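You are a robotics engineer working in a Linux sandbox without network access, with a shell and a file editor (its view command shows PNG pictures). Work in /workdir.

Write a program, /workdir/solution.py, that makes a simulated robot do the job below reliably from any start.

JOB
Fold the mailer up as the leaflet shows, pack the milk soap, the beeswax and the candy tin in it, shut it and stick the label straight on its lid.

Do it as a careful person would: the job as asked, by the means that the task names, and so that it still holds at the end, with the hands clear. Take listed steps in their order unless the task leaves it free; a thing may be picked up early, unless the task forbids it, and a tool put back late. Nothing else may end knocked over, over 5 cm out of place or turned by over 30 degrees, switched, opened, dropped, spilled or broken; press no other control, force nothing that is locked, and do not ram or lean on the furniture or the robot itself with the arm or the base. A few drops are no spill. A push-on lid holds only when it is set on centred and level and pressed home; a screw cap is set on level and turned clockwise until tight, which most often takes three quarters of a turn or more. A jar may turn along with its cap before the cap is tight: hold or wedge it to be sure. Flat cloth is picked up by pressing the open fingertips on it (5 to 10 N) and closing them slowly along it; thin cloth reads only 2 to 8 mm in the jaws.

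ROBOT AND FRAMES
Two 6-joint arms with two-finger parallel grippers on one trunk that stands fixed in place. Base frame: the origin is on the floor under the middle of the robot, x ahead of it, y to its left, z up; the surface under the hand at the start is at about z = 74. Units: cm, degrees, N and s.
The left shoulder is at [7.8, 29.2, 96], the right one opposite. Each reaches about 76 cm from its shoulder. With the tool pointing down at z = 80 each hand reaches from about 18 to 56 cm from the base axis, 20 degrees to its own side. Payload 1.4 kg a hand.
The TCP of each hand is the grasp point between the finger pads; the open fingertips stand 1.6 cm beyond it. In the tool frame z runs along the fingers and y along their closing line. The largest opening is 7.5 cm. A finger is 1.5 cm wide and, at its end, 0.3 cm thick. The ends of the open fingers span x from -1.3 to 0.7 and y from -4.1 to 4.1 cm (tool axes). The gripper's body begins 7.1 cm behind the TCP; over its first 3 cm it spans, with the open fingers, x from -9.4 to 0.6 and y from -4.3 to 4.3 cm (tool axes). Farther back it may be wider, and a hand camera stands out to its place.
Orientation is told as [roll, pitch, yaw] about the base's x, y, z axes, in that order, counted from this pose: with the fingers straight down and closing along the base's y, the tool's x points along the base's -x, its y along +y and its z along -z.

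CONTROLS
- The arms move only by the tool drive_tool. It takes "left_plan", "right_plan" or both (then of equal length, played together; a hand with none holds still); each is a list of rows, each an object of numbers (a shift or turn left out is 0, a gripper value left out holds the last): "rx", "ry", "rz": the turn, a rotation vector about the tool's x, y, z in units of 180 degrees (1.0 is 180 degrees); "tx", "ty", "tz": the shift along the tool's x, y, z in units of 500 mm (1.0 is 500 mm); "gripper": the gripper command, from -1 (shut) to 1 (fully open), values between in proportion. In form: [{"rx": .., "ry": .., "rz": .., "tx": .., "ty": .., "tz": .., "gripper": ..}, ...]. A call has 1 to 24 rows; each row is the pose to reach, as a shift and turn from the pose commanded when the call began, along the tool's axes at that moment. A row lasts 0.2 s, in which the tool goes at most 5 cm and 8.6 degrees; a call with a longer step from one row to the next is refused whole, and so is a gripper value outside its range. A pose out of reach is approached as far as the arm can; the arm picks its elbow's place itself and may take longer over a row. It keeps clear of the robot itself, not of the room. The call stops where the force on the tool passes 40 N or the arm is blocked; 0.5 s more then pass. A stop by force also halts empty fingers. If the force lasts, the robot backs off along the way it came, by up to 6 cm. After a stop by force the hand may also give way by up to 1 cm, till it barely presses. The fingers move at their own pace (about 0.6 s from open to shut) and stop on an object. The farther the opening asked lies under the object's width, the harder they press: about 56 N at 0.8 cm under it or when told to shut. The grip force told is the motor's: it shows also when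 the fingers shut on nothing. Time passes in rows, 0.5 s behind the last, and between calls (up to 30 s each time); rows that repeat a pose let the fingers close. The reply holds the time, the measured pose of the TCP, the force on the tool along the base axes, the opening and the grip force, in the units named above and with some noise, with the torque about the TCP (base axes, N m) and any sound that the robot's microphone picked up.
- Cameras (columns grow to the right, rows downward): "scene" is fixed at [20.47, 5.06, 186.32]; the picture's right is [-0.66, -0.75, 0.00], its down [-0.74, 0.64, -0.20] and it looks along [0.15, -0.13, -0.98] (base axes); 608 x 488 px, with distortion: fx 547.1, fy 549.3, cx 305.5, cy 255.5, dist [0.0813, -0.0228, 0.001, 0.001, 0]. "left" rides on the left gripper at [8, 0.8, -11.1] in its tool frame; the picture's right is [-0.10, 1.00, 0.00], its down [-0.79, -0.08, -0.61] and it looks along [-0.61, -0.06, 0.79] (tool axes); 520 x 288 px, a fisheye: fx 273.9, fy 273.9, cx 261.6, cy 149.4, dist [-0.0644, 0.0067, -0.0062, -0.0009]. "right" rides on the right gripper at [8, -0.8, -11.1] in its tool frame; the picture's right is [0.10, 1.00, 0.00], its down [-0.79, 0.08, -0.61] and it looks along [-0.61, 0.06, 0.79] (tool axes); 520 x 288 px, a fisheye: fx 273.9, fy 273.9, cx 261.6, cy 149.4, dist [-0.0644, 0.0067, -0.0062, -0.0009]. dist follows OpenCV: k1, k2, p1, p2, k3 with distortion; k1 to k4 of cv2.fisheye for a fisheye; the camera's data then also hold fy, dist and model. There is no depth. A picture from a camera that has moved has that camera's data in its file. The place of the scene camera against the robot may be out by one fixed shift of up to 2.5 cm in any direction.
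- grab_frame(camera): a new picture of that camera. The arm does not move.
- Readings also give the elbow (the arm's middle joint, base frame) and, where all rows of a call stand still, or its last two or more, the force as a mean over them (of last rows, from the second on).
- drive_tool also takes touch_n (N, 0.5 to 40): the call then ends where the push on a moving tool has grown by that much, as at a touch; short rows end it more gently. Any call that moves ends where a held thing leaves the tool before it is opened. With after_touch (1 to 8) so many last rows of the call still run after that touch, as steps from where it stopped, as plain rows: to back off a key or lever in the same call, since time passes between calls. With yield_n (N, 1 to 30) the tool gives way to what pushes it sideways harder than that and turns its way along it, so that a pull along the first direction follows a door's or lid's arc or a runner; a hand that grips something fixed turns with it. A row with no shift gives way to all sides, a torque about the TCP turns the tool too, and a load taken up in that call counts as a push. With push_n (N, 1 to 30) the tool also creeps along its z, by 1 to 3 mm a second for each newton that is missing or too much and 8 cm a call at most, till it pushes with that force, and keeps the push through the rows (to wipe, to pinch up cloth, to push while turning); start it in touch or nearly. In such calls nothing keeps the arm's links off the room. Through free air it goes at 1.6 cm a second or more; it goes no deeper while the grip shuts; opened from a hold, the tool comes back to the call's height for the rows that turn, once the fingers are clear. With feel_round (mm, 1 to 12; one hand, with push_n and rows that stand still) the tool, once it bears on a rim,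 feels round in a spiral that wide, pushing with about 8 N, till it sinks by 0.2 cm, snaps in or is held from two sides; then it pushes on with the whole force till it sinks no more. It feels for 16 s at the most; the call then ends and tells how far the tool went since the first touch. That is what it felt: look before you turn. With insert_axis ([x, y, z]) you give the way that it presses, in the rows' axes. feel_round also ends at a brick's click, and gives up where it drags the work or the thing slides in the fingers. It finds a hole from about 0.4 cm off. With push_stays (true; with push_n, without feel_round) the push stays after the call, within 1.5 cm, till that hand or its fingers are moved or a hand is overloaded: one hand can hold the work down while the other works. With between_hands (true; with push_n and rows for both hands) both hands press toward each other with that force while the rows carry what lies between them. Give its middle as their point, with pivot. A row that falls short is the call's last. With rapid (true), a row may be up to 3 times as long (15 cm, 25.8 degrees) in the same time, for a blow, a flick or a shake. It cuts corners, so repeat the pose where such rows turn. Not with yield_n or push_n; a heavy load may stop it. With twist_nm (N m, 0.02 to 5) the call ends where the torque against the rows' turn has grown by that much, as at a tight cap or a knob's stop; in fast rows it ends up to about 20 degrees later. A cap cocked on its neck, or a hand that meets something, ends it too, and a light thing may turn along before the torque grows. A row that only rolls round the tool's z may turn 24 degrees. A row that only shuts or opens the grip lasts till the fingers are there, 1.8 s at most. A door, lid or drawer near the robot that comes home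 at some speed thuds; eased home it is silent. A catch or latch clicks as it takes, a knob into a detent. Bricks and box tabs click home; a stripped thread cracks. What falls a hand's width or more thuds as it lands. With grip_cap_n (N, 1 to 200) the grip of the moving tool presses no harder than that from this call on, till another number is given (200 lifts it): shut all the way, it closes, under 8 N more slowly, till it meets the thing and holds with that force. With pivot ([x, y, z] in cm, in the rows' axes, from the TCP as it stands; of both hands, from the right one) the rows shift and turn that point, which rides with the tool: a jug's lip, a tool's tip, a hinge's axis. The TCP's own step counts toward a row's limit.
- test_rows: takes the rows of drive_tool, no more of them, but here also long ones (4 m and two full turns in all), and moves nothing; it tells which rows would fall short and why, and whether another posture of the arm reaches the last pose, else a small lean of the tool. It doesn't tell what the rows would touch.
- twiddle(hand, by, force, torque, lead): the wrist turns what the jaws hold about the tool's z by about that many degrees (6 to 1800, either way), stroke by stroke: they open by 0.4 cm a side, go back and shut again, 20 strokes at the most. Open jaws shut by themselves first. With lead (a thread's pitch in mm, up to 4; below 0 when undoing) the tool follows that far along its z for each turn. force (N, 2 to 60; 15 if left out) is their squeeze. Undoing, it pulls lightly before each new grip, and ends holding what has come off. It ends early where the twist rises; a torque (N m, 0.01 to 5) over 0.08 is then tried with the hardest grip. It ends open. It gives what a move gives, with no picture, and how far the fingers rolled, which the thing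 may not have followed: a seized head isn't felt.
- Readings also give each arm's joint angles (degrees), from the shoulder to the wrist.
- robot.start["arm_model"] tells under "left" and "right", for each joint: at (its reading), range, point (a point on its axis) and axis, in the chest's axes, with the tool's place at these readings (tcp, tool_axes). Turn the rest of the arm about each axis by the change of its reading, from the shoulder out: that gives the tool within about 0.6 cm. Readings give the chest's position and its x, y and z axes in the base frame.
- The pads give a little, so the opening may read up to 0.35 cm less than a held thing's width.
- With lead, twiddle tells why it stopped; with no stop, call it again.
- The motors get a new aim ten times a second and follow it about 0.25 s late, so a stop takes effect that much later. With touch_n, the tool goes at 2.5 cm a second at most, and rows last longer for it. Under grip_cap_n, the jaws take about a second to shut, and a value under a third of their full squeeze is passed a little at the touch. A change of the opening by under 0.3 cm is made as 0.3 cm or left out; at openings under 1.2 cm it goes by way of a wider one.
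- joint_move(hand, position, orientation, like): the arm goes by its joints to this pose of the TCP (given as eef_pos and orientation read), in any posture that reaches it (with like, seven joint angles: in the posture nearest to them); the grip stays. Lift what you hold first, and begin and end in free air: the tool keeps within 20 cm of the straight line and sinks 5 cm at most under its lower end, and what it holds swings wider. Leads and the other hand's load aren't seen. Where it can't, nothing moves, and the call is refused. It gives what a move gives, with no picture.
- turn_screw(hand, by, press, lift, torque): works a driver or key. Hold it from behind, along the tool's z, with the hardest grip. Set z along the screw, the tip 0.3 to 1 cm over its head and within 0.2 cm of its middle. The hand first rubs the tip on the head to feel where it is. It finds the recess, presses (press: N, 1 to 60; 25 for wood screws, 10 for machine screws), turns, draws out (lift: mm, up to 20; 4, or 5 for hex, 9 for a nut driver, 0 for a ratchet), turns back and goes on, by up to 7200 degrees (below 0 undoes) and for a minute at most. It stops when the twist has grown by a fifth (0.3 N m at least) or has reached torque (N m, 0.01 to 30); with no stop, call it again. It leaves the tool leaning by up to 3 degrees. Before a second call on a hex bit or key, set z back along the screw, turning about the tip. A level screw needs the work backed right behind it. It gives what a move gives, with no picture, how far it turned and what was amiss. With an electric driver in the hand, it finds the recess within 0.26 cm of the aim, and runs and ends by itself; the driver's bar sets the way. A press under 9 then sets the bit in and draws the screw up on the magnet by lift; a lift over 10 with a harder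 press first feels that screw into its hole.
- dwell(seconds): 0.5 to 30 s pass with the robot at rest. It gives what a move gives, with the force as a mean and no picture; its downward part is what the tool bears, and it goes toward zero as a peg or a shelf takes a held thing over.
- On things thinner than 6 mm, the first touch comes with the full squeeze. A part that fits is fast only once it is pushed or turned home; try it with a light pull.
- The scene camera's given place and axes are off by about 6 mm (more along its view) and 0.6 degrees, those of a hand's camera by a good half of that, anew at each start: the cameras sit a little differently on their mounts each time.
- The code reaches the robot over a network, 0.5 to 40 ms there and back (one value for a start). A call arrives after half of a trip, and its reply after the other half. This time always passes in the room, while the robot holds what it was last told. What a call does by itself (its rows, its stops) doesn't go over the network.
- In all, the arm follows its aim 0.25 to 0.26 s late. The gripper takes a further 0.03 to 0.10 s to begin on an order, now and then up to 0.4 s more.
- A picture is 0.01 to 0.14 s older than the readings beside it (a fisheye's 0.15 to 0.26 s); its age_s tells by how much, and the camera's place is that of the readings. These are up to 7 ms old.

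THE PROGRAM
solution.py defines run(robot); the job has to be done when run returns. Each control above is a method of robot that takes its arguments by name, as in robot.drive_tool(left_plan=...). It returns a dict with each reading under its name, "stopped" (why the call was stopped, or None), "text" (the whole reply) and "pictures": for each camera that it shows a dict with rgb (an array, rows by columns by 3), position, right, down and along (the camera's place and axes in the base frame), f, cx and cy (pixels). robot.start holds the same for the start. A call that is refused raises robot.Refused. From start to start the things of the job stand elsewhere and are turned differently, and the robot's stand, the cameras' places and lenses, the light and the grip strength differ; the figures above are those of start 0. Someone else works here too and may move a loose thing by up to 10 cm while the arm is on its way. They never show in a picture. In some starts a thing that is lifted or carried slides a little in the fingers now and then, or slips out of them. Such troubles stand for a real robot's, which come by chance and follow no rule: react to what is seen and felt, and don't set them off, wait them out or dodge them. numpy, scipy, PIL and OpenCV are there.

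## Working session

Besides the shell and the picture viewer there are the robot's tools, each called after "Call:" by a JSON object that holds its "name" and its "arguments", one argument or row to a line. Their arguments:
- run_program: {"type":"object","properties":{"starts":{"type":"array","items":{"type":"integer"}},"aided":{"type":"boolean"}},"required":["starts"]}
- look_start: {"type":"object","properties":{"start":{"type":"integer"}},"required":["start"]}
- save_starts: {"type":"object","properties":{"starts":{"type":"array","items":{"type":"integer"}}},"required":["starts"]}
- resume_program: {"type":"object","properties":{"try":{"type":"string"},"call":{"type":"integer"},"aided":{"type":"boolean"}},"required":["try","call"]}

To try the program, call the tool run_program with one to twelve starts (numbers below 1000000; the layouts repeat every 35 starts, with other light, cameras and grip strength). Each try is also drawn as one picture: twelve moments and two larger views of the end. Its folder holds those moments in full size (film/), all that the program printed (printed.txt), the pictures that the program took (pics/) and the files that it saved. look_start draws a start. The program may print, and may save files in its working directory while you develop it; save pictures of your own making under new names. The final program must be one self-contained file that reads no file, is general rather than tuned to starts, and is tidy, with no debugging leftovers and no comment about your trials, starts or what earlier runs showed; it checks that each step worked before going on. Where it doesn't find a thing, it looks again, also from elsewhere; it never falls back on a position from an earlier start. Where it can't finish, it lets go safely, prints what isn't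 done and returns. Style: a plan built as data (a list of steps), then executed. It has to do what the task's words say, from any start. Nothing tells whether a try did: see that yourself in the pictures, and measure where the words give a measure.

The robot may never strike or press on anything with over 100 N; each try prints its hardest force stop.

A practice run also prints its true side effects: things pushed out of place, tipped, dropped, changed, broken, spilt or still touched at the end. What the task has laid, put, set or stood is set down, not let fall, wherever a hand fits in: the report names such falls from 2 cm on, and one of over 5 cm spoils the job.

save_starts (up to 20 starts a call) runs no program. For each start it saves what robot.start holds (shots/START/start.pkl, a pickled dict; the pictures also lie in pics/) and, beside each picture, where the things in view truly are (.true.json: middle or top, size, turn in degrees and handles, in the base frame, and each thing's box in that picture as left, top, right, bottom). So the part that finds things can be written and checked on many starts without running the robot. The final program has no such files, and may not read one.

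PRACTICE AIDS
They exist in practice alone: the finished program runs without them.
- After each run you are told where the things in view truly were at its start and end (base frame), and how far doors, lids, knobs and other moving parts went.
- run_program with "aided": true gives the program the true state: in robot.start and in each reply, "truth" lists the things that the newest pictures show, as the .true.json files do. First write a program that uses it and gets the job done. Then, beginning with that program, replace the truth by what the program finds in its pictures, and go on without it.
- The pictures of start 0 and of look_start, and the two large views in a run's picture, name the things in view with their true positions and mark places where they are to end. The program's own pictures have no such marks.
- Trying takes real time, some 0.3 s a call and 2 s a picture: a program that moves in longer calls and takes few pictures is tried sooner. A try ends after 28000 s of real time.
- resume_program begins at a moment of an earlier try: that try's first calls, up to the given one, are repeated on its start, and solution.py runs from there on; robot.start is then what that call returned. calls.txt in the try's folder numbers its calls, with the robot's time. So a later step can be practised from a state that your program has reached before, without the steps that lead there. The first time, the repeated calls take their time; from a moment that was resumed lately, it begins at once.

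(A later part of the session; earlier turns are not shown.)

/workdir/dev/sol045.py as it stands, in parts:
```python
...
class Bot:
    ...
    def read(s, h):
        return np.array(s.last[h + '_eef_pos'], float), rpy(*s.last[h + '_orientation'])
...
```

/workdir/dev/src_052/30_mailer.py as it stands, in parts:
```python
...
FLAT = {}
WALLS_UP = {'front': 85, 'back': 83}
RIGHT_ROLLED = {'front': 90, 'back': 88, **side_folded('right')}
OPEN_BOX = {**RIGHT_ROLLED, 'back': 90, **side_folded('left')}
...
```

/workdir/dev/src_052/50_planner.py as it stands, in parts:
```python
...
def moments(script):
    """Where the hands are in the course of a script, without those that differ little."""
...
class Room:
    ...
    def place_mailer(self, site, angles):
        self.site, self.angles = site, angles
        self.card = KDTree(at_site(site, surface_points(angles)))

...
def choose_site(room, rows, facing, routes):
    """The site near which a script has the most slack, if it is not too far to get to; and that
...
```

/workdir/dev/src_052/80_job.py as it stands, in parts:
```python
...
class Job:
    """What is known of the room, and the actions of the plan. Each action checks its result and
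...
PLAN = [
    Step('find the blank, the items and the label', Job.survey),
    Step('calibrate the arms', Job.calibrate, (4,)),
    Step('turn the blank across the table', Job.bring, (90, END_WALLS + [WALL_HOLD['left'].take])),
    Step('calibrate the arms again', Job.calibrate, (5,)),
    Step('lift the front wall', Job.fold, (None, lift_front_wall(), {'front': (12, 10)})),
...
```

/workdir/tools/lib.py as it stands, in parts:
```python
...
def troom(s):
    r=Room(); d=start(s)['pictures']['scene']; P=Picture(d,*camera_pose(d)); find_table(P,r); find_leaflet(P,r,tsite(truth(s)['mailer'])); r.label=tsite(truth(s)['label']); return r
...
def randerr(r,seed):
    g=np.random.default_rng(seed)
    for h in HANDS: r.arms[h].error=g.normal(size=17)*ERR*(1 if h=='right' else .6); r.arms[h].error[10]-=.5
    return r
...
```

```bash
cd /workdir; cat tools/lib.py tools/dbg.py tools/dry.py tools/build.py; ls tools runs | head -150
```

```text
import pickle,glob,json,sys,time,os
for _f in sorted(glob.glob('/workdir/src/[0-9]*.py')): exec(compile(open(_f).read(),_f,'exec'))
np.set_printoptions(precision=2,suppress=True,linewidth=200)
EDGE=dict(enumerate([20.5,15,26.5,30,18,15.5,20.5,19.5,25.5,15.5,17.5,20.5,29,21,19,15.5,34.5,16,19.5,30.5,25,30,25.5,20.5,28.5,14.5,35.5,19.5,18.5,31,30,29.5,29.5,14,25]))
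RIGHT=dict(enumerate([-70,-70,-57,-66,-65,-60,-62,-66,-61,-72,-60,-66,-54,-56,-65,-63,-55,-62,-57,-61,-57,-71,-62,-60,-75,-72,-65,-60,-63,-76,-76,-75,-58,-55,-60]))
def truth(s):
    T={}
    for c in ['scene','left','right']:
        for t in json.load(open(f'/workdir/shots/{s}/pics/000_{c}.true.json'))['things']: T[t['name']]=t
    return T
def start(s): return pickle.load(open(f'/workdir/shots/{s}/start.pkl','rb'))
def tsite(t,d=90): return np.array([*t['centre'][:2],wrap(t['yaw']+d)])
def troom(s):
    r=Room(); d=start(s)['pictures']['scene']; P=Picture(d,*camera_pose(d)); find_table(P,r); find_leaflet(P,r,tsite(truth(s)['mailer'])); r.label=tsite(truth(s)['label']); return r
def reading(L,h):
    axes=Rotation.from_euler('xyz',L[h+'_orientation'],degrees=True).as_matrix()@LEVEL; return np.array(L[h+'_eef_pos'])+1.6*axes[:,2],axes
def seat(arm,h,s):
    S=start(s); tip,axes=reading(S,h); p,R=camera_pose(S['pictures'][h]); arm.seat,arm.seat_axes=(p-tip)@axes,axes.T@R
ERR=np.array([1,1.3,1.3,2.8,1,2.8,.8,.4,.4,.3,.6,.4,.2,.4,.3,.2,.1])
def randerr(r,seed):
    g=np.random.default_rng(seed)
    for h in HANDS: r.arms[h].error=g.normal(size=17)*ERR*(1 if h=='right' else .6); r.arms[h].error[10]-=.5
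    return r
def scene(s):
    d=start(s)['pictures']['scene']; P=Picture(d,*camera_pose(d)); r=Room(); find_table(P,r); P.keep_to_table(r)
    site,pose,n=seat_scene_camera(P,find_blank(P)[0]); P=Picture(d,*pose); find_table(P,r); find_leaflet(P,r,site); P.keep_to_table(r); T=tsite(truth(s)['mailer'])
    def tog(t):
        p=(np.r_[t[:2],74]-frame(T)[1])@frame(T)[0]; return np.r_[at_site(site,p[None])[0,:2],t[2]+wrap(site[2]-T[2])]
    return P,r,site,tog
def load(run):
    log,states=pickle.load(open(f'/workdir/runs/{run}/log.pkl','rb')); return log,{k:pickle.loads(v) for k,v in states.items()}
def room_of(S):
    r=Room(); vars(r).update(S['room'])
    if r.site is not None: r.place_mailer(r.site,r.angles)
    for h,a in r.arms.items(): a.error,a.seat,a.seat_axes=S['arms'][h]
    return r
def picture_of(run,e,pose=None):
    from PIL import Image
    n,cam,d=e['pic']; d=dict(d,rgb=np.array(Image.open(f'/workdir/runs/{run}/pics/{n:03d}_{cam}.png').convert('RGB')))
    return Picture(d,*(pose or e.get('pose') or e['state']['rig']['scene_pose']))
def ghull(r,h,g): a=r.arms[h]; return a.hull(a.posture(a.joints(g)[0]),g.width)
def pic_path(run,call):
    calls=[int(l.split()[0]) for l in open(f'/workdir/runs/{run}/calls.txt') if 'grab_frame' in l]
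    files=sorted((f for f in glob.glob(f'/workdir/runs/{run}/pics/*.png') if '/000_' not in f),key=lambda f:int(os.path.basename(f).split('_')[0]))
    return files[calls.index(call)-len(calls)]
def picture_of(run,e,pose=None):
    from PIL import Image
    n,cam,d=e['pic']; d=dict(d,rgb=np.array(Image.open(pic_path(run,n)).convert('RGB')))
    return Picture(d,*(pose or e.get('pose') or e['state']['rig']['scene_pose']))
import pickle, time, sys, traceback
np.set_printoptions(precision=1, suppress=True, linewidth=200)
_G = globals(); STOP = _G.get('STOP', 99); TRIES = _G.get('TR', TRIES); FROM = None
TN = {'front wall': 'front', 'back wall': 'back', 'lid': 'lid', 'tuck flap': 'tuck'}
for _s in HANDS:
    for _a, _b in (('front ear', 'front ear'), ('back ear', 'back ear'), ('outer wall', 'outer'), ('wall top', 'top'), ('inner wall', 'inner'), ('lid wing', 'wing')): TN[_s + ' ' + _a] = _s + ' ' + _b
short = lambda k: k[0].upper() + ''.join(w[0] for w in k.split()[1:]) if ' ' in k else k
class D: t0 = 0; things = {}; ang = {}; calls = 0; log = []; trace = []; job = None; pic = None; states = {}
def tr(*a): D.trace.append('%4.0f #%d ' % (D.job.rig.reply['time'], D.calls) + ' '.join(map(str, a)))
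def pr(*a): tr(*a); print(D.trace[-1])
def tsite(n, d=90):
    t = D.things.get(n); return np.array([*t['centre'][:2], wrap(t['yaw'] + d)]) if t else np.zeros(3)
def angs(a): return ' '.join('%s %.0f' % (short(k), v) for k, v in sorted(a.items()) if abs(v) > 2.5)
def state(): return 'M%s t%s %s' % (tsite('mailer'), D.things.get('mailer', {}).get('tilt'), angs(D.ang)) if D.things else ''
def thing(n):
    t = D.things.get(n)
    if not t: return ''
    m = tsite('mailer'); return '%s inM %s yaw %.0f tilt %s' % (n, (np.array(t['centre']) - frame(m)[1]) @ frame(m)[0], wrap(t['yaw'] + 90 * (n == 'label') - m[2], 180), t['tilt'])
class Spy:
    def __init__(s, r):
        global FROM, PLAN
        s.r = r; s.start = r.start; s.Refused = r.Refused
        if 'FROMS' in _G:
            s.start = r.dwell(seconds=0.5); t, i, S = min(FROMS, key=lambda f: abs(f[0] + 0.8 - s.start['time'])); FROM = i, pickle.loads(S); FROM[1]['calls'] += 1
        D.t0 = s.start['time']; PLAN = PLAN[FROM[0] if FROM else 0:STOP]
    def __getattr__(s, n):
        def f(**a):
            rep = getattr(s.r, n)(**a); D.calls += 1
            if rep.get('time', 0) > _G.get('TMAX', 1500) + D.t0: raise RuntimeError('time cap')
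            for t in rep.get('truth', []):
                D.things[t['name']] = t
                if 'now' in t and t['name'][7:] in TN: D.ang[TN[t['name'][7:]]] = t['now']
            if rep.get('heard'): tr('HEARD', rep['heard'])
            if n == 'grab_frame': D.pic = (D.calls, a['camera'], {k: v for k, v in rep['pictures'][a['camera']].items() if k != 'rgb'})
            return rep
        return f
def snapshot(j):
    r, g = j.room, j.rig; plain = lambda x: tuple(x)
    return dict(room={k: getattr(r, k) for k in ('near', 'right', 'left', 'leaflet', 'label', 'items', 'site', 'angles')}, arms={h: (a.error, a.seat, a.seat_axes) for h, a in r.arms.items()},
                rig=dict(scene_pose=g.scene_pose, sent=g.sent, lag=g.lag, heard=g.heard), aimed={h: tuple(x) for h, x in g.aimed.items()},
                job={k: v for k, v in vars(j).items() if k not in ('room', 'rig', 'holder', 'sights', 'overview')}, sights={h: [tuple(x) for x in v] for h, v in j.sights.items()},
                holder=j.holder and ('base' if j.holder is BASE_HOLD else j.holder.hand), calls=D.calls)
def note(kind, **k):
    D.log.append(pickle.loads(pickle.dumps(dict(kind=kind, pic=D.pic, things=D.things, ang=D.ang, state={a: b for a, b in snapshot(D.job).items() if a != 'sights'}, **k))))
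def save():
    open('trace.txt', 'w').write('\n'.join(D.trace) + '\n'); pickle.dump((D.log, D.states), open('log.pkl', 'wb'))
_move = Rig.move
def _m(s, entry, site=None):
    try: _move(s, entry, site)
    finally:
        Q = frame(D.job.room.site)[0]; o = []
        for h in entry.goals: o.append('%s %s err%s F%s w%s g%.0f' % (h[0], (s.aimed[h].point - frame(D.job.room.site)[1]) @ Q, (s.contact(h) - s.aimed[h].point) @ Q, (np.array(s.reply[h + '_contact_force']) @ Q).round().astype(int), s.opening(h), s.reply[h + '_gripper_force']))
        tr('  ', *o, '|', state(), thing(D.job.carried))
Rig.move = _m
_Job = Job
class Job(_Job):
    def __init__(s, robot):
        if FROM: robot.start = {**robot.start, 'pictures': {c: dict(position=[0, 0, 0], right=X, down=Y, along=UP) for c in ('scene', *HANDS)}}
        super().__init__(robot); D.job = s
        if FROM:
            S = FROM[1]; vars(s.room).update(S['room']); s.room.place_mailer(s.room.site, s.room.angles); vars(s.rig).update(S['rig']); vars(s).update(S['job']); D.calls = S['calls']
            for h, a in s.room.arms.items(): a.error, a.seat, a.seat_axes = S['arms'][h]; s.rig.aimed[h] = Goal(*S['aimed'][h]); s.sights[h] = [Sight(*x) for x in S['sights'][h]]
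            s.overview = s.picture('scene')
            s.holder = {None: None, 'base': BASE_HOLD, **WALL_HOLD}[S['holder']]
    def travel(s, hand, goal):
        n = D.calls; super().travel(hand, goal)
        if D.calls > n: tr('   travel', hand[0], goal.point, '|', state())
    def look(s, *a, **k):
        before = s.room.site, s.room.angles
        try: super().look(*a, **k)
        finally: note('look', before=before); tr(' LOOK', s.room.site, angs({k: s.room.angles.get(k, 0) for k in s.loose}), '| d', np.r_[s.room.site[:2] - tsite('mailer')[:2], wrap(s.room.site[2] - tsite('mailer')[2])], state())
    def glance(s):
        try: super().glance()
        finally: note('glance')
    def sighted(s, picture, name, *a):
        r = super().sighted(picture, name, *a); note('sighted', name=name, found=r, pose=(picture.position, picture.axes))
        t = tsite(name, 90 * (name == 'label')); tr(' SEEN', name, D.pic[1], r, '' if r is None else 'd %s' % np.r_[r[:2] - t[:2], wrap(r[2] - t[2], 180)]); return r
    def back_off(s):
        pr('TROUBLE', sys.exc_info()[1], '|', state()); s.rig.robot.grab_frame(camera='scene'); super().back_off()
_cal = calibrate
def calibrate(arm, sights):
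    n = _cal(arm, sights); tr(' CAL', n, len(sights), arm.error); return n
_cs = choose_site
def choose_site(*a):
    r = _cs(*a); tr(' SITE', r[0], round(r[1], 2)); return r
def _wrap(i, st):
    def act(job, *a):
        D.states[i, D.calls] = pickle.dumps(snapshot(job)); tr('STEP', i, st.name); save(); st.action(job, *a)
    return st._replace(action=act)
PLAN = [_wrap(i, p) for i, p in enumerate(PLAN)]
_run = run
def run(robot):
    try: _run(Spy(robot))
    except Exception: print(traceback.format_exc()[-900:]); tr(traceback.format_exc())
    finally: pr('END', state(), *[thing(n) for n in (*ITEMS, 'label') if STOP > 24]); save()
# offline run on a fake robot with painted pictures:  dry.py STARTS [-v]
exec(open('/workdir/tools/lib.py').read())
V='-v' in sys.argv
class Fake:
    class Refused(Exception): pass
    def __init__(s,n):
        s.start=start(n); s.L=dict(s.start); s.T=truth(n); s.room=randerr(troom(n),n); s.n=n; s.t=0; s.calls=s.pics=0; s.job=None
        s.items={k:tsite(s.T[k],0) for k in ITEMS}; s.label=tsite(s.T['label']); s.site=tsite(s.T['mailer']); s.w={h:7.5 for h in HANDS}; s.worst={}
        for h in HANDS: seat(s.room.arms[h],h,n)
        s.P={h:(np.array(s.start[h+'_eef_pos']),reading(s.start,h)[1]) for h in HANDS}
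    def q(s,h): p,R=s.P[h]; return s.room.arms[h].nominal_joints(p+1.6*R[:,2],R)
    def reply(s,**k):
        for h,(p,R) in s.P.items():
            s.L[h+'_eef_pos']=list(p); s.L[h+'_orientation']=list(Rotation.from_matrix(R@LEVEL).as_euler('xyz',degrees=True)); c=s.job.carried
            s.L[h+'_grip_width']=max(s.w[h],ITEMS[c].width if c in ITEMS and h=='left' else .22)
        return dict(s.L,text='',stopped=None,time=s.t,heard='click',**k)
    def note(s,k,v):
        if v<0:
            f=sys._getframe(); o=[]
            while f:
                if f.f_code.co_filename.endswith('80_job.py'): o.append(f.f_code.co_name)
                f=f.f_back
            k=(k,'T' if 'travel' in o else 'M'); s.worst[k]=min(s.worst.get(k,0),round(float(v),1))
    def drive_tool(s,**a):
        P0=dict(s.P); n=max(len(a.get(h+'_plan',[])) for h in HANDS); s.calls+=1; s.t+=n*.2+.5; assert 0<n<=24
        for i in range(n):
            H={}
            for h in HANDS:
                if h+'_plan' in a:
                    r=a[h+'_plan'][i]; p0,R0=P0[h]; p=p0+R0@[r['tx'],r['ty'],r['tz']]*50; R=R0@rot(np.array([r['rx'],r['ry'],r['rz']])*180)
                    assert norm(p-s.P[h][0])<5 and norm(turn_between(R,s.P[h][1]))<8.6,'long row'
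                    s.P[h]=p,R; s.w[h]=3.75*(r['gripper']+1)
                q,re=s.q(h); A=s.room.arms[h]; H[h]=A.hull(A.nominal(q),s.w[h])
                if h+'_plan' in a:
                    s.note(h[0]+'joint',joint_slack(q)-.01); s.note(h[0]+'reach',re-.01); s.note('trunk',s.room.trunk_clearance(H[h]))
                    if s.job.room.site is not None and sys._getframe(3).f_code.co_name=='travel':
                        hh=A.hull(A.posture(q),s.w[h]); s.note(h[0]+'loose',s.job.room.loose_clearance(hh)); s.note(h[0]+'room',s.job.room.clearance(hh)+.5)
            s.note('gap',hull_gap(H['left'],H['right'])+.3)
        return s.reply()
    def joint_move(s,hand,position,orientation,like):
        s.P[hand]=np.array(position),Rotation.from_euler('xyz',orientation,degrees=True).as_matrix()@LEVEL; s.t+=1; return s.reply()
    def dwell(s,seconds): s.t+=seconds; return s.reply()
    def grab_frame(s,camera):
        d=dict(s.start['pictures'][camera]); s.pics+=1; j=s.job; r=s.room; P=Picture.__new__(Picture); P.lens=d
        if camera=='scene': P.position,P.axes=camera_pose(d)
        else:
            A=r.arms[camera]; q=s.q(camera)[0]; P.position,P.axes=A.camera(q); p,R=A.camera(q,np.zeros(17)); d.update(position=p,right=R[:,0],down=R[:,1],along=R[:,2])
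        im=np.zeros_like(d['rgb']); im[:]=(170,130,90)
        def paint(pts,c):
            pts=np.concatenate([np.linspace(a,b,12) for a,b in zip(pts,np.roll(pts,-1,0))]); cv2.fillPoly(im,[np.round(P.project(pts)*16).astype(np.int32)],c,cv2.LINE_AA,4)
        def box(site,L,W,z): return at_site(site,np.c_[footprint(L,W),np.full(len(footprint(L,W)),z)])
        for x in np.arange(0,70,10):
            for y in np.arange(0,130,10):
                b=box([r.near+x+5,RIGHT[s.n]+y+5,0],10.3,10.4,0)
                if (((b-P.position)@P.axes)[:,2]>-2).all(): paint(b,(105,138,120))
        l=r.leaflet; paint(np.array([[l[0]+l[2]*y+z*.58,l[1]+y,74+z] for y,z in ((-21,0),(21,0),(21,26),(-21,26))]),(240,240,235))
        for z in np.arange(0,7.6,1.5): paint(box(s.label+np.r_[heading(s.label[2])[:2]*3.8,0],12,12.01,z),(50,52,60))
        if not s.peeled: paint(box(s.label,9,6,7.5),(240,240,245))
        site,ang=(s.site,{}) if j.room.site is None else (s.site,s.ang)
        for pts in np.split(mailer_shape(site,ang).points+UP*.1,RIM_SPLITS): cv2.fillPoly(im,[np.round(P.project(pts)*16).astype(np.int32)],(215,165,105),cv2.LINE_AA,4)
        for k,t in s.items.items():
            if ang.get('lid',0)>30: break
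            for z in (0,1,ITEMS[k].height): paint(box(t,*ITEMS[k][:2],z),{'m':(165,215,185),'b':(235,200,60),'c':(215,70,60)}[k[0]])
        d['rgb']=im; return s.reply(pictures={camera:d})
    peeled=False; ang={}
_Job=Job
class Job(_Job):
    def __init__(s,robot):
        super().__init__(robot); robot.job=s; s.F=robot; pm=s.room.place_mailer
        def hook(site,angles):
            fn=sys._getframe(1).f_code.co_name
            if fn=='bring': robot.site=site; V and print('    at',site)
            if fn=='play': robot.ang={**robot.ang,**{k:v for k,v in angles.items() if s.room.angles.get(k)!=v}}
            pm(site,angles)
        s.room.place_mailer=hook
    def take(s,name,site,lean): super().take(name,site,lean); del s.F.items[name]; V and print('    take',name,site,lean)
    def play(s,script,site):
        super().play(script,site)
        if sys._getframe(1).f_code.co_name=='relocate':
            name=sys._getframe(1).f_locals['name']; s.F.items[name]=site if s.carried else site-np.r_[10*heading(site[2])[:2],0]; V and print('    moved' if s.carried else '    raked',name,s.F.items[name]); s.F.moved+=name[0] if s.carried else name[0].upper()
        if sys._getframe(1).f_code.co_name=='pack':
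            name=sys._getframe(1).f_locals['name']; s.F.items[name]=np.r_[at_site(site,np.array([[.35,ITEMS[name].place[1],0]]))[0,:2],site[2]]
def wrapstep(st):
    def act(job,*a):
        F=job.F; t,c=F.t,time.process_time(); F.worst={}
        try: st.action(job,*a)
        finally:
            if V or any(v<-.5 for v in F.worst.values()): print(' %-42s %4.0fs cpu %4.1f'%(st.name,F.t-t,time.process_time()-c),' '.join('%s/%s %.1f'%(*k,v) for k,v in F.worst.items()))
        if st.action is _Job.bring: F.sites.append(str(F.site.round().astype(int)))
    return st._replace(action=act)
PLAN=[wrapstep(p) for p in PLAN]
for n in eval(sys.argv[1]):
    F=Fake(n); F.sites=[]; F.moved=''; c=time.process_time(); run(F); print('== %d sim %.0fs cpu %.0fs calls %d pics %d'%(n,F.t,time.process_time()-c,F.calls,F.pics),*F.sites,F.moved,flush=True)
# build.py -> final;  build.py "STOP=3; TR=2" [from RUN:STEP[:occ] ...] -> debug (snapshot picked by robot time)
import glob,sys,pickle,base64,zlib,re,os
s=''.join(open(f).read() for f in sorted(glob.glob('/workdir/src/[0-9]*.py'))).rstrip()+'\n'
a=sys.argv[1:]
if a:
    s+='\n\n'+a[0]+'\n'
    if 'from' in a:
        S=[]
        for r in a[a.index('from')+1:]:
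            r=r.split(':'); states=pickle.load(open(f'/workdir/runs/{r[0]}/log.pkl','rb'))[1]
            key=sorted(k for k in states if k[0]==int(r[1]))[int(r[2]) if len(r)>2 else 0]
            t=[float(l.split()[1]) for l in open(f'/workdir/runs/{r[0]}/calls.txt') if l.split()[0]==str(key[1])]
            S.append((t[0],key[0],states[key])); print('resume',r[0],'call',key[1],'t',t)
        s+='import pickle,base64,zlib\nFROMS=pickle.loads(zlib.decompress(base64.b64decode(%r)))\n'%base64.b64encode(zlib.compress(pickle.dumps(S))).decode()
    s+=open('/workdir/tools/dbg.py').read()
    if os.path.exists('/workdir/tools/exp.py'): s+=open('/workdir/tools/exp.py').read(); print('WITH exp.py')
open('/workdir/solution.py','w').write(s); compile(s,'s','exec'); print(len(s.splitlines()),'lines')
runs:
003_start27
004_start28
005_start28
006_start2
006_start27
006_start28
007_start28
008_start28
009_start28
010_start28
011_start28
012_start2
012_start27
012_start28
012_start8
013_start28
014_start28
015_start28
016_start28
017_start28
018_start28
019_start28
020_start28
021_start28
022_start28
023_start28
024_start28
025_start28
026_start28
027_start28
028_start28
029_start28
030_start28
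031_start28
032_start28
033_start28
034_start28
035_start28
036_start28
037_start28
038_start28
039_start28
040_start28
041_start28
042_start28
043_start28
044_start28
045_start28
046_start0
046_start1
046_start10
046_start11
046_start2
046_start3
046_start4
046_start5
046_start6
046_start7
046_start8
046_start9
047_start0
047_start1
047_start10
047_start11
047_start2
047_start3
047_start4
047_start5
047_start6
047_start7
047_start8
047_start9
048_start2
049_start0
049_start1
049_start10
049_start11
049_start2
049_start3
049_start4
049_start5
049_start6
049_start7
049_start8
049_start9
050_start11
051_start0
052_start12
052_start13
052_start14
052_start15
052_start16
052_start17
052_start18
052_start19
052_start20
052_start21
052_start22
052_start23

tools:
build.py
clr.py
dbg.py
drag.py
dry.py
ed.py
evalfind.py
evlook.py
kintest.py
lib.py
map.py
pics.py
showlook.py
sites.py
turn.py
tv.py
why.py
```

```bash
cd /workdir; cat tools/turn.py tools/clr.py tools/tv.py tools/pics.py; cat /tmp/c.py /tmp/d.py 2>/dev/null | head -60
```

```text
exec(open('/workdir/tools/drag.py').read().split("if __name__")[0])
spins=eval(sys.argv[2]); rows=[row for s in END_WALLS for row in moments(s)]
for s in eval(sys.argv[1]):
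    r=randerr(troom(s),s); r.place_mailer(tsite(truth(s)['mailer']),FLAT); t=time.time()
    ways=list(product(range(len(NOTCH_PAIRS)),spins)); grips=[partial(in_notches,r.arms,NOTCH_PAIRS[k],sp) for k,sp in ways]
    routes=Routes(r,grips); target,sl=choose_site(r,rows,90,routes); t=time.time()-t; o=''
    for g,sites in routes.legs(target):
        sc=slide_blank(grips[g],sites); m=moments(sc)
        ms=min(r.hands_slack({h:stack([row[h]]) for h in row})[0] for row in m); G=grips[g](sites); d=''
        for h in HANDS:
            A=r.arms[h]; q=A.joints(G[h])[0]; dp=np.diff(G[h].point,axis=0); rat=[]
            for qq,v in zip(q,dp):
                p,J=jac(A,qq,ZERO); C=J/KD@J.T; rat.append(C[2,:2]@unit(v[:2])/C[2,2])
            rat=np.array(rat); rr=norm((G[h].point-A.shoulder)[:,:2])
            d+=' %s r%.0f>%.0f d%.1f/%.0fcm'%(h[0],rr[0],rr[-1],rat.max(),norm(dp)[rat>.55].sum())
        o+=' | %s→%s sl%.1f'%(ways[g],sites[-1].round().astype(int),ms)+d
    print(s,r.site.round().astype(int),'e%.0f %.0fs c%.0f s%.1f'%(r.near,t,routes.cost(target),sl),o,flush=True)
exec(open('/workdir/tools/lib.py').read())
def panel_pts(angles,names,sp=.4):
    placed=fold_panels(angles); o=[]
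    for n in names:
        ol=np.array(PANELS[n].outline,np.float32); lo,hi=ol.min(0),ol.max(0)
        g=[(x,y,0) for x in np.arange(lo[0],hi[0],sp) for y in np.arange(lo[1],hi[1],sp) if cv2.pointPolygonTest(ol,(float(x),float(y)),False)>=0]
        p=np.r_[g,trace_outline(PANELS[n].outline,sp)[0]]; o.append(p@placed[n][0].T+placed[n][1])
    return KDTree(np.concatenate(o))
def tool_hull(hand,g):
    local=(TOOL_ENDS+TOOL_SPREAD*g.width)*[1,SIGN[hand],1]; return local@g.axes.T+g.point-g.axes@g.offset
def clr(hand,g,tree):
    return (tree.query(hull_points(tool_hull(hand,g),12))[0].min(-1)-HULL_RADIUS[:14]).min()-.14
def track_of(script,hand):
    now=None; out=[]
    for e in script:
        if isinstance(e,Travel) and e.hand==hand and e.goal: now=e.goal; out.append(now)
        for m in (e.moves if isinstance(e,Scoop) else [e]):
            if isinstance(m,Move) and hand in m.goals:
                t=interpolate({hand:now or m.goals[hand][0]},{hand:m.goals[hand]},1,5)[hand]; out+=t; now=m.goals[hand][-1]
    return out
# compact trace viewer: tv.py RUNDIR from_regex nlines [occurrence]
import sys,re
L=open('/workdir/runs/%s/trace.txt'%sys.argv[1]).read().splitlines()
occ=int(sys.argv[4]) if len(sys.argv)>4 else 0
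i=[k for k,l in enumerate(L) if re.search(sys.argv[2],l)][occ]
last={}; lastM=''
for l in L[i:i+int(sys.argv[3])]:
    m=re.search(r'M\[([^\]]*)\] t(\S+)(.*)$',l)
    if m:
        rest=m.group(3); extra=''
        k=re.search(r'(milk soap|beeswax|candy tin|label) inM.*',rest)
        if k: extra=k.group(0); rest=rest[:k.start()]
        a=dict(re.findall(r'(\w+) (-?\d+)',rest)); ch=['%s %s'%(k,a.get(k,'0')) for k in sorted({*a,*last}) if abs(int(a.get(k,0))-int(last.get(k,0)))>=1]
        M=' '.join(m.group(1).split())+' t'+m.group(2); last=a
        l=l[:m.start()]+(M if M!=lastM else '')+' '+' '.join(ch)+' '+extra; lastM=M
    l=re.sub(r'\[ +','[',l); l=re.sub(r' +\]',']',l); l=re.sub(r'\.(?=[ \]])','',l); l=re.sub(r' +',' ',l).replace('-0 ','0 ').replace('0.','.') if False else re.sub(r' +',' ',l)
    if 'travel' in l and l.rstrip().endswith('|'): continue
    print(l.strip())
exec(open('/workdir/tools/lib.py').read())
from PIL import Image
ims=[Image.open(pic_path(r,c)).convert('RGB') for r,c in eval(sys.argv[1])]
W=max(i.width for i in ims);H=max(i.height for i in ims); cols=int(sys.argv[2]) if len(sys.argv)>2 else 3
o=Image.new('RGB',(W*cols,H*((len(ims)-1)//cols+1)))
for k,i in enumerate(ims): o.paste(i,(k%cols*W,k//cols*H))
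o.save('/workdir/dev/v.jpg',quality=85)
exec(open('tools/lib.py').read())
NAMES=['f%d'%k for k in range(8)]+['body','rail-','rail+','stalk','cam','wrist','w5','knuckle','fore','upper']
def pairs(a,b,n=3):
    d=segment_distance(a[:,None],b[None])-HULL_RADIUS[:,None]-HULL_RADIUS
    return [(NAMES[i],NAMES[j],round(d[i,j],1)) for i,j in zip(*np.unravel_index(np.argsort(d.ravel())[:n],d.shape))]
if __name__=='__main__':
  rows=[row for s in END_WALLS+[WALL_HOLD['left'].take] for row in moments(s)]
  for run,call in (('052_start12',60),('052_start16',145),('052_start17',76)):
    log,st=load(run); key=min(k for k in st if k[0]==2 and k[1]>call); r=room_of(st[key]); print(run,key,r.site)
    ways=list(product(range(len(NOTCH_PAIRS)),(60,-30))); grips=[partial(in_notches,r.arms,NOTCH_PAIRS[k],sp) for k,sp in ways]
    routes=Routes(r,grips); target,sl=choose_site(r,rows,90,routes); g,sites=routes.legs(target)[0]; print(ways[g],NOTCH_PAIRS[ways[g][0]],sites[-1])
    for pose in ((2,5,0,0),(2,1.2,0,0),(0,0,4,3)):
        G=grips[g](sites[0],*pose); H={h:r.hand_slack(h,G[h]) for h in HANDS}
        print(pose,'told',pairs(H['left'][2],H['right'][2]),'trunk',r.trunk_clearance(H['right'][2]).round(1), [r.arms[h].joints(G[h])[0].round() for h in HANDS])
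        t=H['right'][2]; o=np.maximum(t[...,0]-16.6,t[...,2]-86).min(-1)-HULL_RADIUS; print('    ',NAMES[o.argmin()],t[o.argmin()].round(1).tolist())
exec(open('/tmp/c.py').read().split("if __name__")[0])
import glob
for run in sorted(glob.glob('runs/052_start*')+glob.glob('runs/049_start*')):
    run=run[5:]; log,st=load(run); keys=[k for k in st if k[0]==7]
    if not keys: continue
    S=st[min(keys)]; r=room_of(S); rows=[row for row in moments(fold_front_wall()) if len(row)==2]
    best=[]
    for k,row in enumerate(rows):
        H={h:r.hand_slack(h,placed_goal(r.site,row[h])) for h in HANDS}
        p=pairs(H['left'][2],H['right'][2],1)[0]; t=pairs(H['left'][1],H['right'][1],1)[0]; best.append((float(p[2]),k,p[:2],row['right'].point.round(1).tolist(),float(t[2])))
    print(run,r.site.round(1),min(best), 'true min',min(b[-1] for b in best))
    if run=='052_start19': print(*best[2:14],sep='\n')
```

```bash
cd /workdir
cat > tools/sites.py <<'EOF'
# best site and slack of each bring step on layouts: sites.py "range(35)" [step indices]
exec(open('/workdir/tools/lib.py').read())
class Free:
    def cost(s,sites): return np.zeros(len(sites))
steps=[(i,p) for i,p in enumerate(PLAN) if p.action is Job.bring]
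ANG=[FLAT,WALLS_UP,RIGHT_ROLLED,OPEN_BOX,OPEN_BOX]
pick=eval(sys.argv[2]) if len(sys.argv)>2 else range(4)
ROWS={k:[row for s in steps[k][1].arguments[1] for row in moments(s)] for k in pick}
for s in eval(sys.argv[1]):
    r=randerr(troom(s),s); o=''
    for k in pick:
        r.place_mailer(np.array([40.,0,0]),ANG[k]); site,sl=choose_site(r,ROWS[k],steps[k][1].arguments[0],Free())
        o+=' | %s %5.2f'%(site.round().astype(int),sl)
    print('%2d e%2.0f'%(s,r.near),o,flush=True)
EOF
time python3 tools/sites.py "range(0,35)" > /tmp/sites_before.txt; cat /tmp/sites_before.txt
```

```text
 0 e20  | [40 12 90]  1.00 | [44  6  0]  1.00 | [48 -4  6]  1.00 | [44  0  0]  1.00
 1 e15  | [40 16 96]  1.00 | [44  4  0]  1.00 | [50  0 12]  1.00 | [44  0  0]  0.16
 2 e26  | [42 10 90]  1.00 | [40 12  6]  1.00 | [50  2 12]  1.00 | [44  0  0]  0.89
 3 e30  | [44  6 90]  1.00 | [42 10  0]  1.00 | [46 -4  6]  1.00 | [42  2  0]  1.00
 4 e18  | [40 14 90]  1.00 | [46  6 -6]  1.00 | [46 -6  6]  1.00 | [42  2  0]  1.00
 5 e16  | [38 14 90]  0.21 | [38 16  6]  1.00 | [40 -4 -6]  1.00 | [44  0  0]  1.00
 6 e20  | [42  6 90]  1.00 | [38 12  6]  1.00 | [48 -4  6]  1.00 | [44  0  0]  1.00
 7 e20  | [40  2 90]  1.00 | [44  6  0]  1.00 | [44 -6  0]  1.00 | [44  2  0]  1.00
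 8 e26  | [42  8 90]  1.00 | [44  8  0]  1.00 | [50  0 12]  1.00 | [44  0  0]  1.00
 9 e15  | [40 14 90]  0.58 | [42  8  6]  1.00 | [50  2 12]  1.00 | [44  0  0]  1.00
10 e18  | [40 14 96]  0.63 | [38 16 12]  0.16 | [48 -4  6]  1.00 | [44 -2  0]  0.48
11 e20  | [40  6 90]  1.00 | [38 12  6]  1.00 | [44 -8  0]  1.00 | [44  0  0]  0.92
12 e29  | [42 -4 90]  1.00 | [40  4  6]  1.00 | [46 -6  6]  1.00 | [42  0  0]  1.00
13 e21  | [ 42  14 102] -0.11 | [36 20 18]  0.05 | [50  2 12]  1.00 | [44  2  0]  1.00
14 e19  | [40 12 90]  1.00 | [44  6  0]  1.00 | [50 -2 12]  1.00 | [44  0  0]  1.00
15 e16  | [ 42  14 102]  1.00 | [40 14  6]  1.00 | [46  0  6]  1.00 | [44  2  0]  1.00
16 e34  | [46  8 90]  1.00 | [ 46 -16 -12]  1.00 | [46 -4  6]  1.00 | [44  0  0]  1.00
17 e16  | [38  4 90]  1.00 | [38 14  6]  1.00 | [50  0 12]  1.00 | [42  0  0]  1.00
18 e20  | [40 12 96]  0.83 | [40 10  6]  1.00 | [50  0 12]  1.00 | [44  0  0]  1.00
19 e30  | [44 10 96]  1.00 | [42 10  0]  1.00 | [50 -2 12]  1.00 | [44  0  0]  1.00
20 e25  | [40 14 90]  1.00 | [38 18  6]  0.79 | [46  2  6]  1.00 | [42  2  0]  0.92
21 e30  | [44  8 90]  1.00 | [42 10  0]  1.00 | [50 -2 12]  1.00 | [44  0  0]  1.00
22 e26  | [42 10 90]  1.00 | [38 14  6]  1.00 | [50  4 12]  1.00 | [46 -4  0]  0.42
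23 e20  | [40  6 90]  1.00 | [40  8  6]  1.00 | [48 -4  6]  1.00 | [44 -2  0]  0.93
24 e28  | [42 -4 90]  1.00 | [48  6 -6]  1.00 | [50 -2 12]  1.00 | [44  0  0]  1.00
25 e16  | [ 42  16 102]  1.00 | [44  2  0]  1.00 | [50  0 12]  1.00 | [44  0  0]  1.00
26 e36  | [48  4 90]  1.00 | [44 10  0]  1.00 | [46  2  6]  1.00 | [46  0  0]  0.50
27 e20  | [40  6 90]  1.00 | [40 12  6]  1.00 | [46 -6  6]  1.00 | [42  2  0]  1.00
28 e18  | [40 10 90]  1.00 | [40 12  6]  1.00 | [50  2 12]  1.00 | [44  0  0]  1.00
29 e31  | [44  2 96]  0.65 | [46  0 -6]  1.00 | [50 -2 12]  1.00 | [44  0  0]  1.00
30 e30  | [44 -2 90]  1.00 | [46  6 -6]  1.00 | [50  0 12]  1.00 | [42  0  0]  1.00
31 e30  | [44 12 90]  1.00 | [ 52  -4 -18]  1.00 | [50  2 12]  1.00 | [44  0  0]  1.00
32 e30  | [44  4 90]  1.00 | [42 10  0]  1.00 | [48 -4  6]  1.00 | [44  0  0]  1.00
33 e14  | [38 10 90]  1.00 | [38 14  6]  1.00 | [40 -4 -6]  1.00 | [44  0  0]  1.00
34 e24  | [40 10 90]  1.00 | [ 44 -16  -6]  1.00 | [46  2  6]  1.00 | [44  2  0]  1.00
real	2m53.381s
user	2m31.907s
sys	0m21.525s
```

```bash
cd /workdir; python3 /tmp/c.py 2>&1 | tail -9; grep -n "TROUBLE" runs/052_start17/trace.txt | head -3
```

```text
     upper [[7.0, -28.3, 96.0], [19.0, -7.6, 107.3]]
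052_start17 (2, 90) [30.45  5.71  3.98]
(4, 60) (array([23.4,  8.3, 50. ]), array([  -6.3,  -14.8, -135. ])) [35.45  8.21 51.98]
(2, 5, 0, 0) told [('upper', 'w5', np.float64(16.8)), ('fore', 'w5', np.float64(17.7)), ('upper', 'knuckle', np.float64(19.2))] trunk 2.2 [array([ 17.,  60.,  55.,  62.,  88., -60.]), array([ 57.,  23., 119.,  44.,  87., -52.])]
     rail- [[18.0, -1.7, 89.4], [24.2, 0.5, 88.7]]
(2, 1.2, 0, 0) told [('upper', 'w5', np.float64(18.0)), ('fore', 'w5', np.float64(18.8)), ('upper', 'knuckle', np.float64(19.5))] trunk 0.2 [array([ 17.,  63.,  58.,  56.,  88., -60.]), array([ 57.,  29., 121.,  36.,  87., -52.])]
     rail- [[18.0, -1.6, 85.6], [24.2, 0.5, 84.8]]
(0, 0, 4, 3) told [('fore', 'w5', np.float64(13.6)), ('upper', 'w5', np.float64(14.3)), ('upper', 'knuckle', np.float64(16.2))] trunk 2.8 [array([ 19.,  64.,  59.,  55.,  88., -60.]), array([ 57.,  34., 116.,  36.,  87., -53.])]
     rail- [[20.6, 1.7, 84.5], [26.8, 4.0, 84.5]]
62: 171 #74 TROUBLE right hand out of reach, approached as far as the arm can: row 1 (row 1: the arm would meet the robot's body; short by 1.8 cm and 0.0 degrees) | M[29.5  7.2  4. ] t0 
83: 244 #98 TROUBLE right hand out of reach, approached as far as the arm can: row 1 (row 1: the arm would meet the robot's body; short by 2.0 cm and 0.0 degrees) | M[29.5  7.2  4. ] t0 
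431:1096 #478 TROUBLE stopped in row 2 (right hand): the held thing left the tool; the commanded pose is now the measured one | M[44.6  1.2 -1. ] t0 back 91 front 90 Lbe 90 Lfe 90 Li 86 Lo 90 Lt 93 Lw 88 lid 44 Rbe 90 Rfe 90 Ri 92 Ro 90 Rt 88 Rw 88 tuck 116
```

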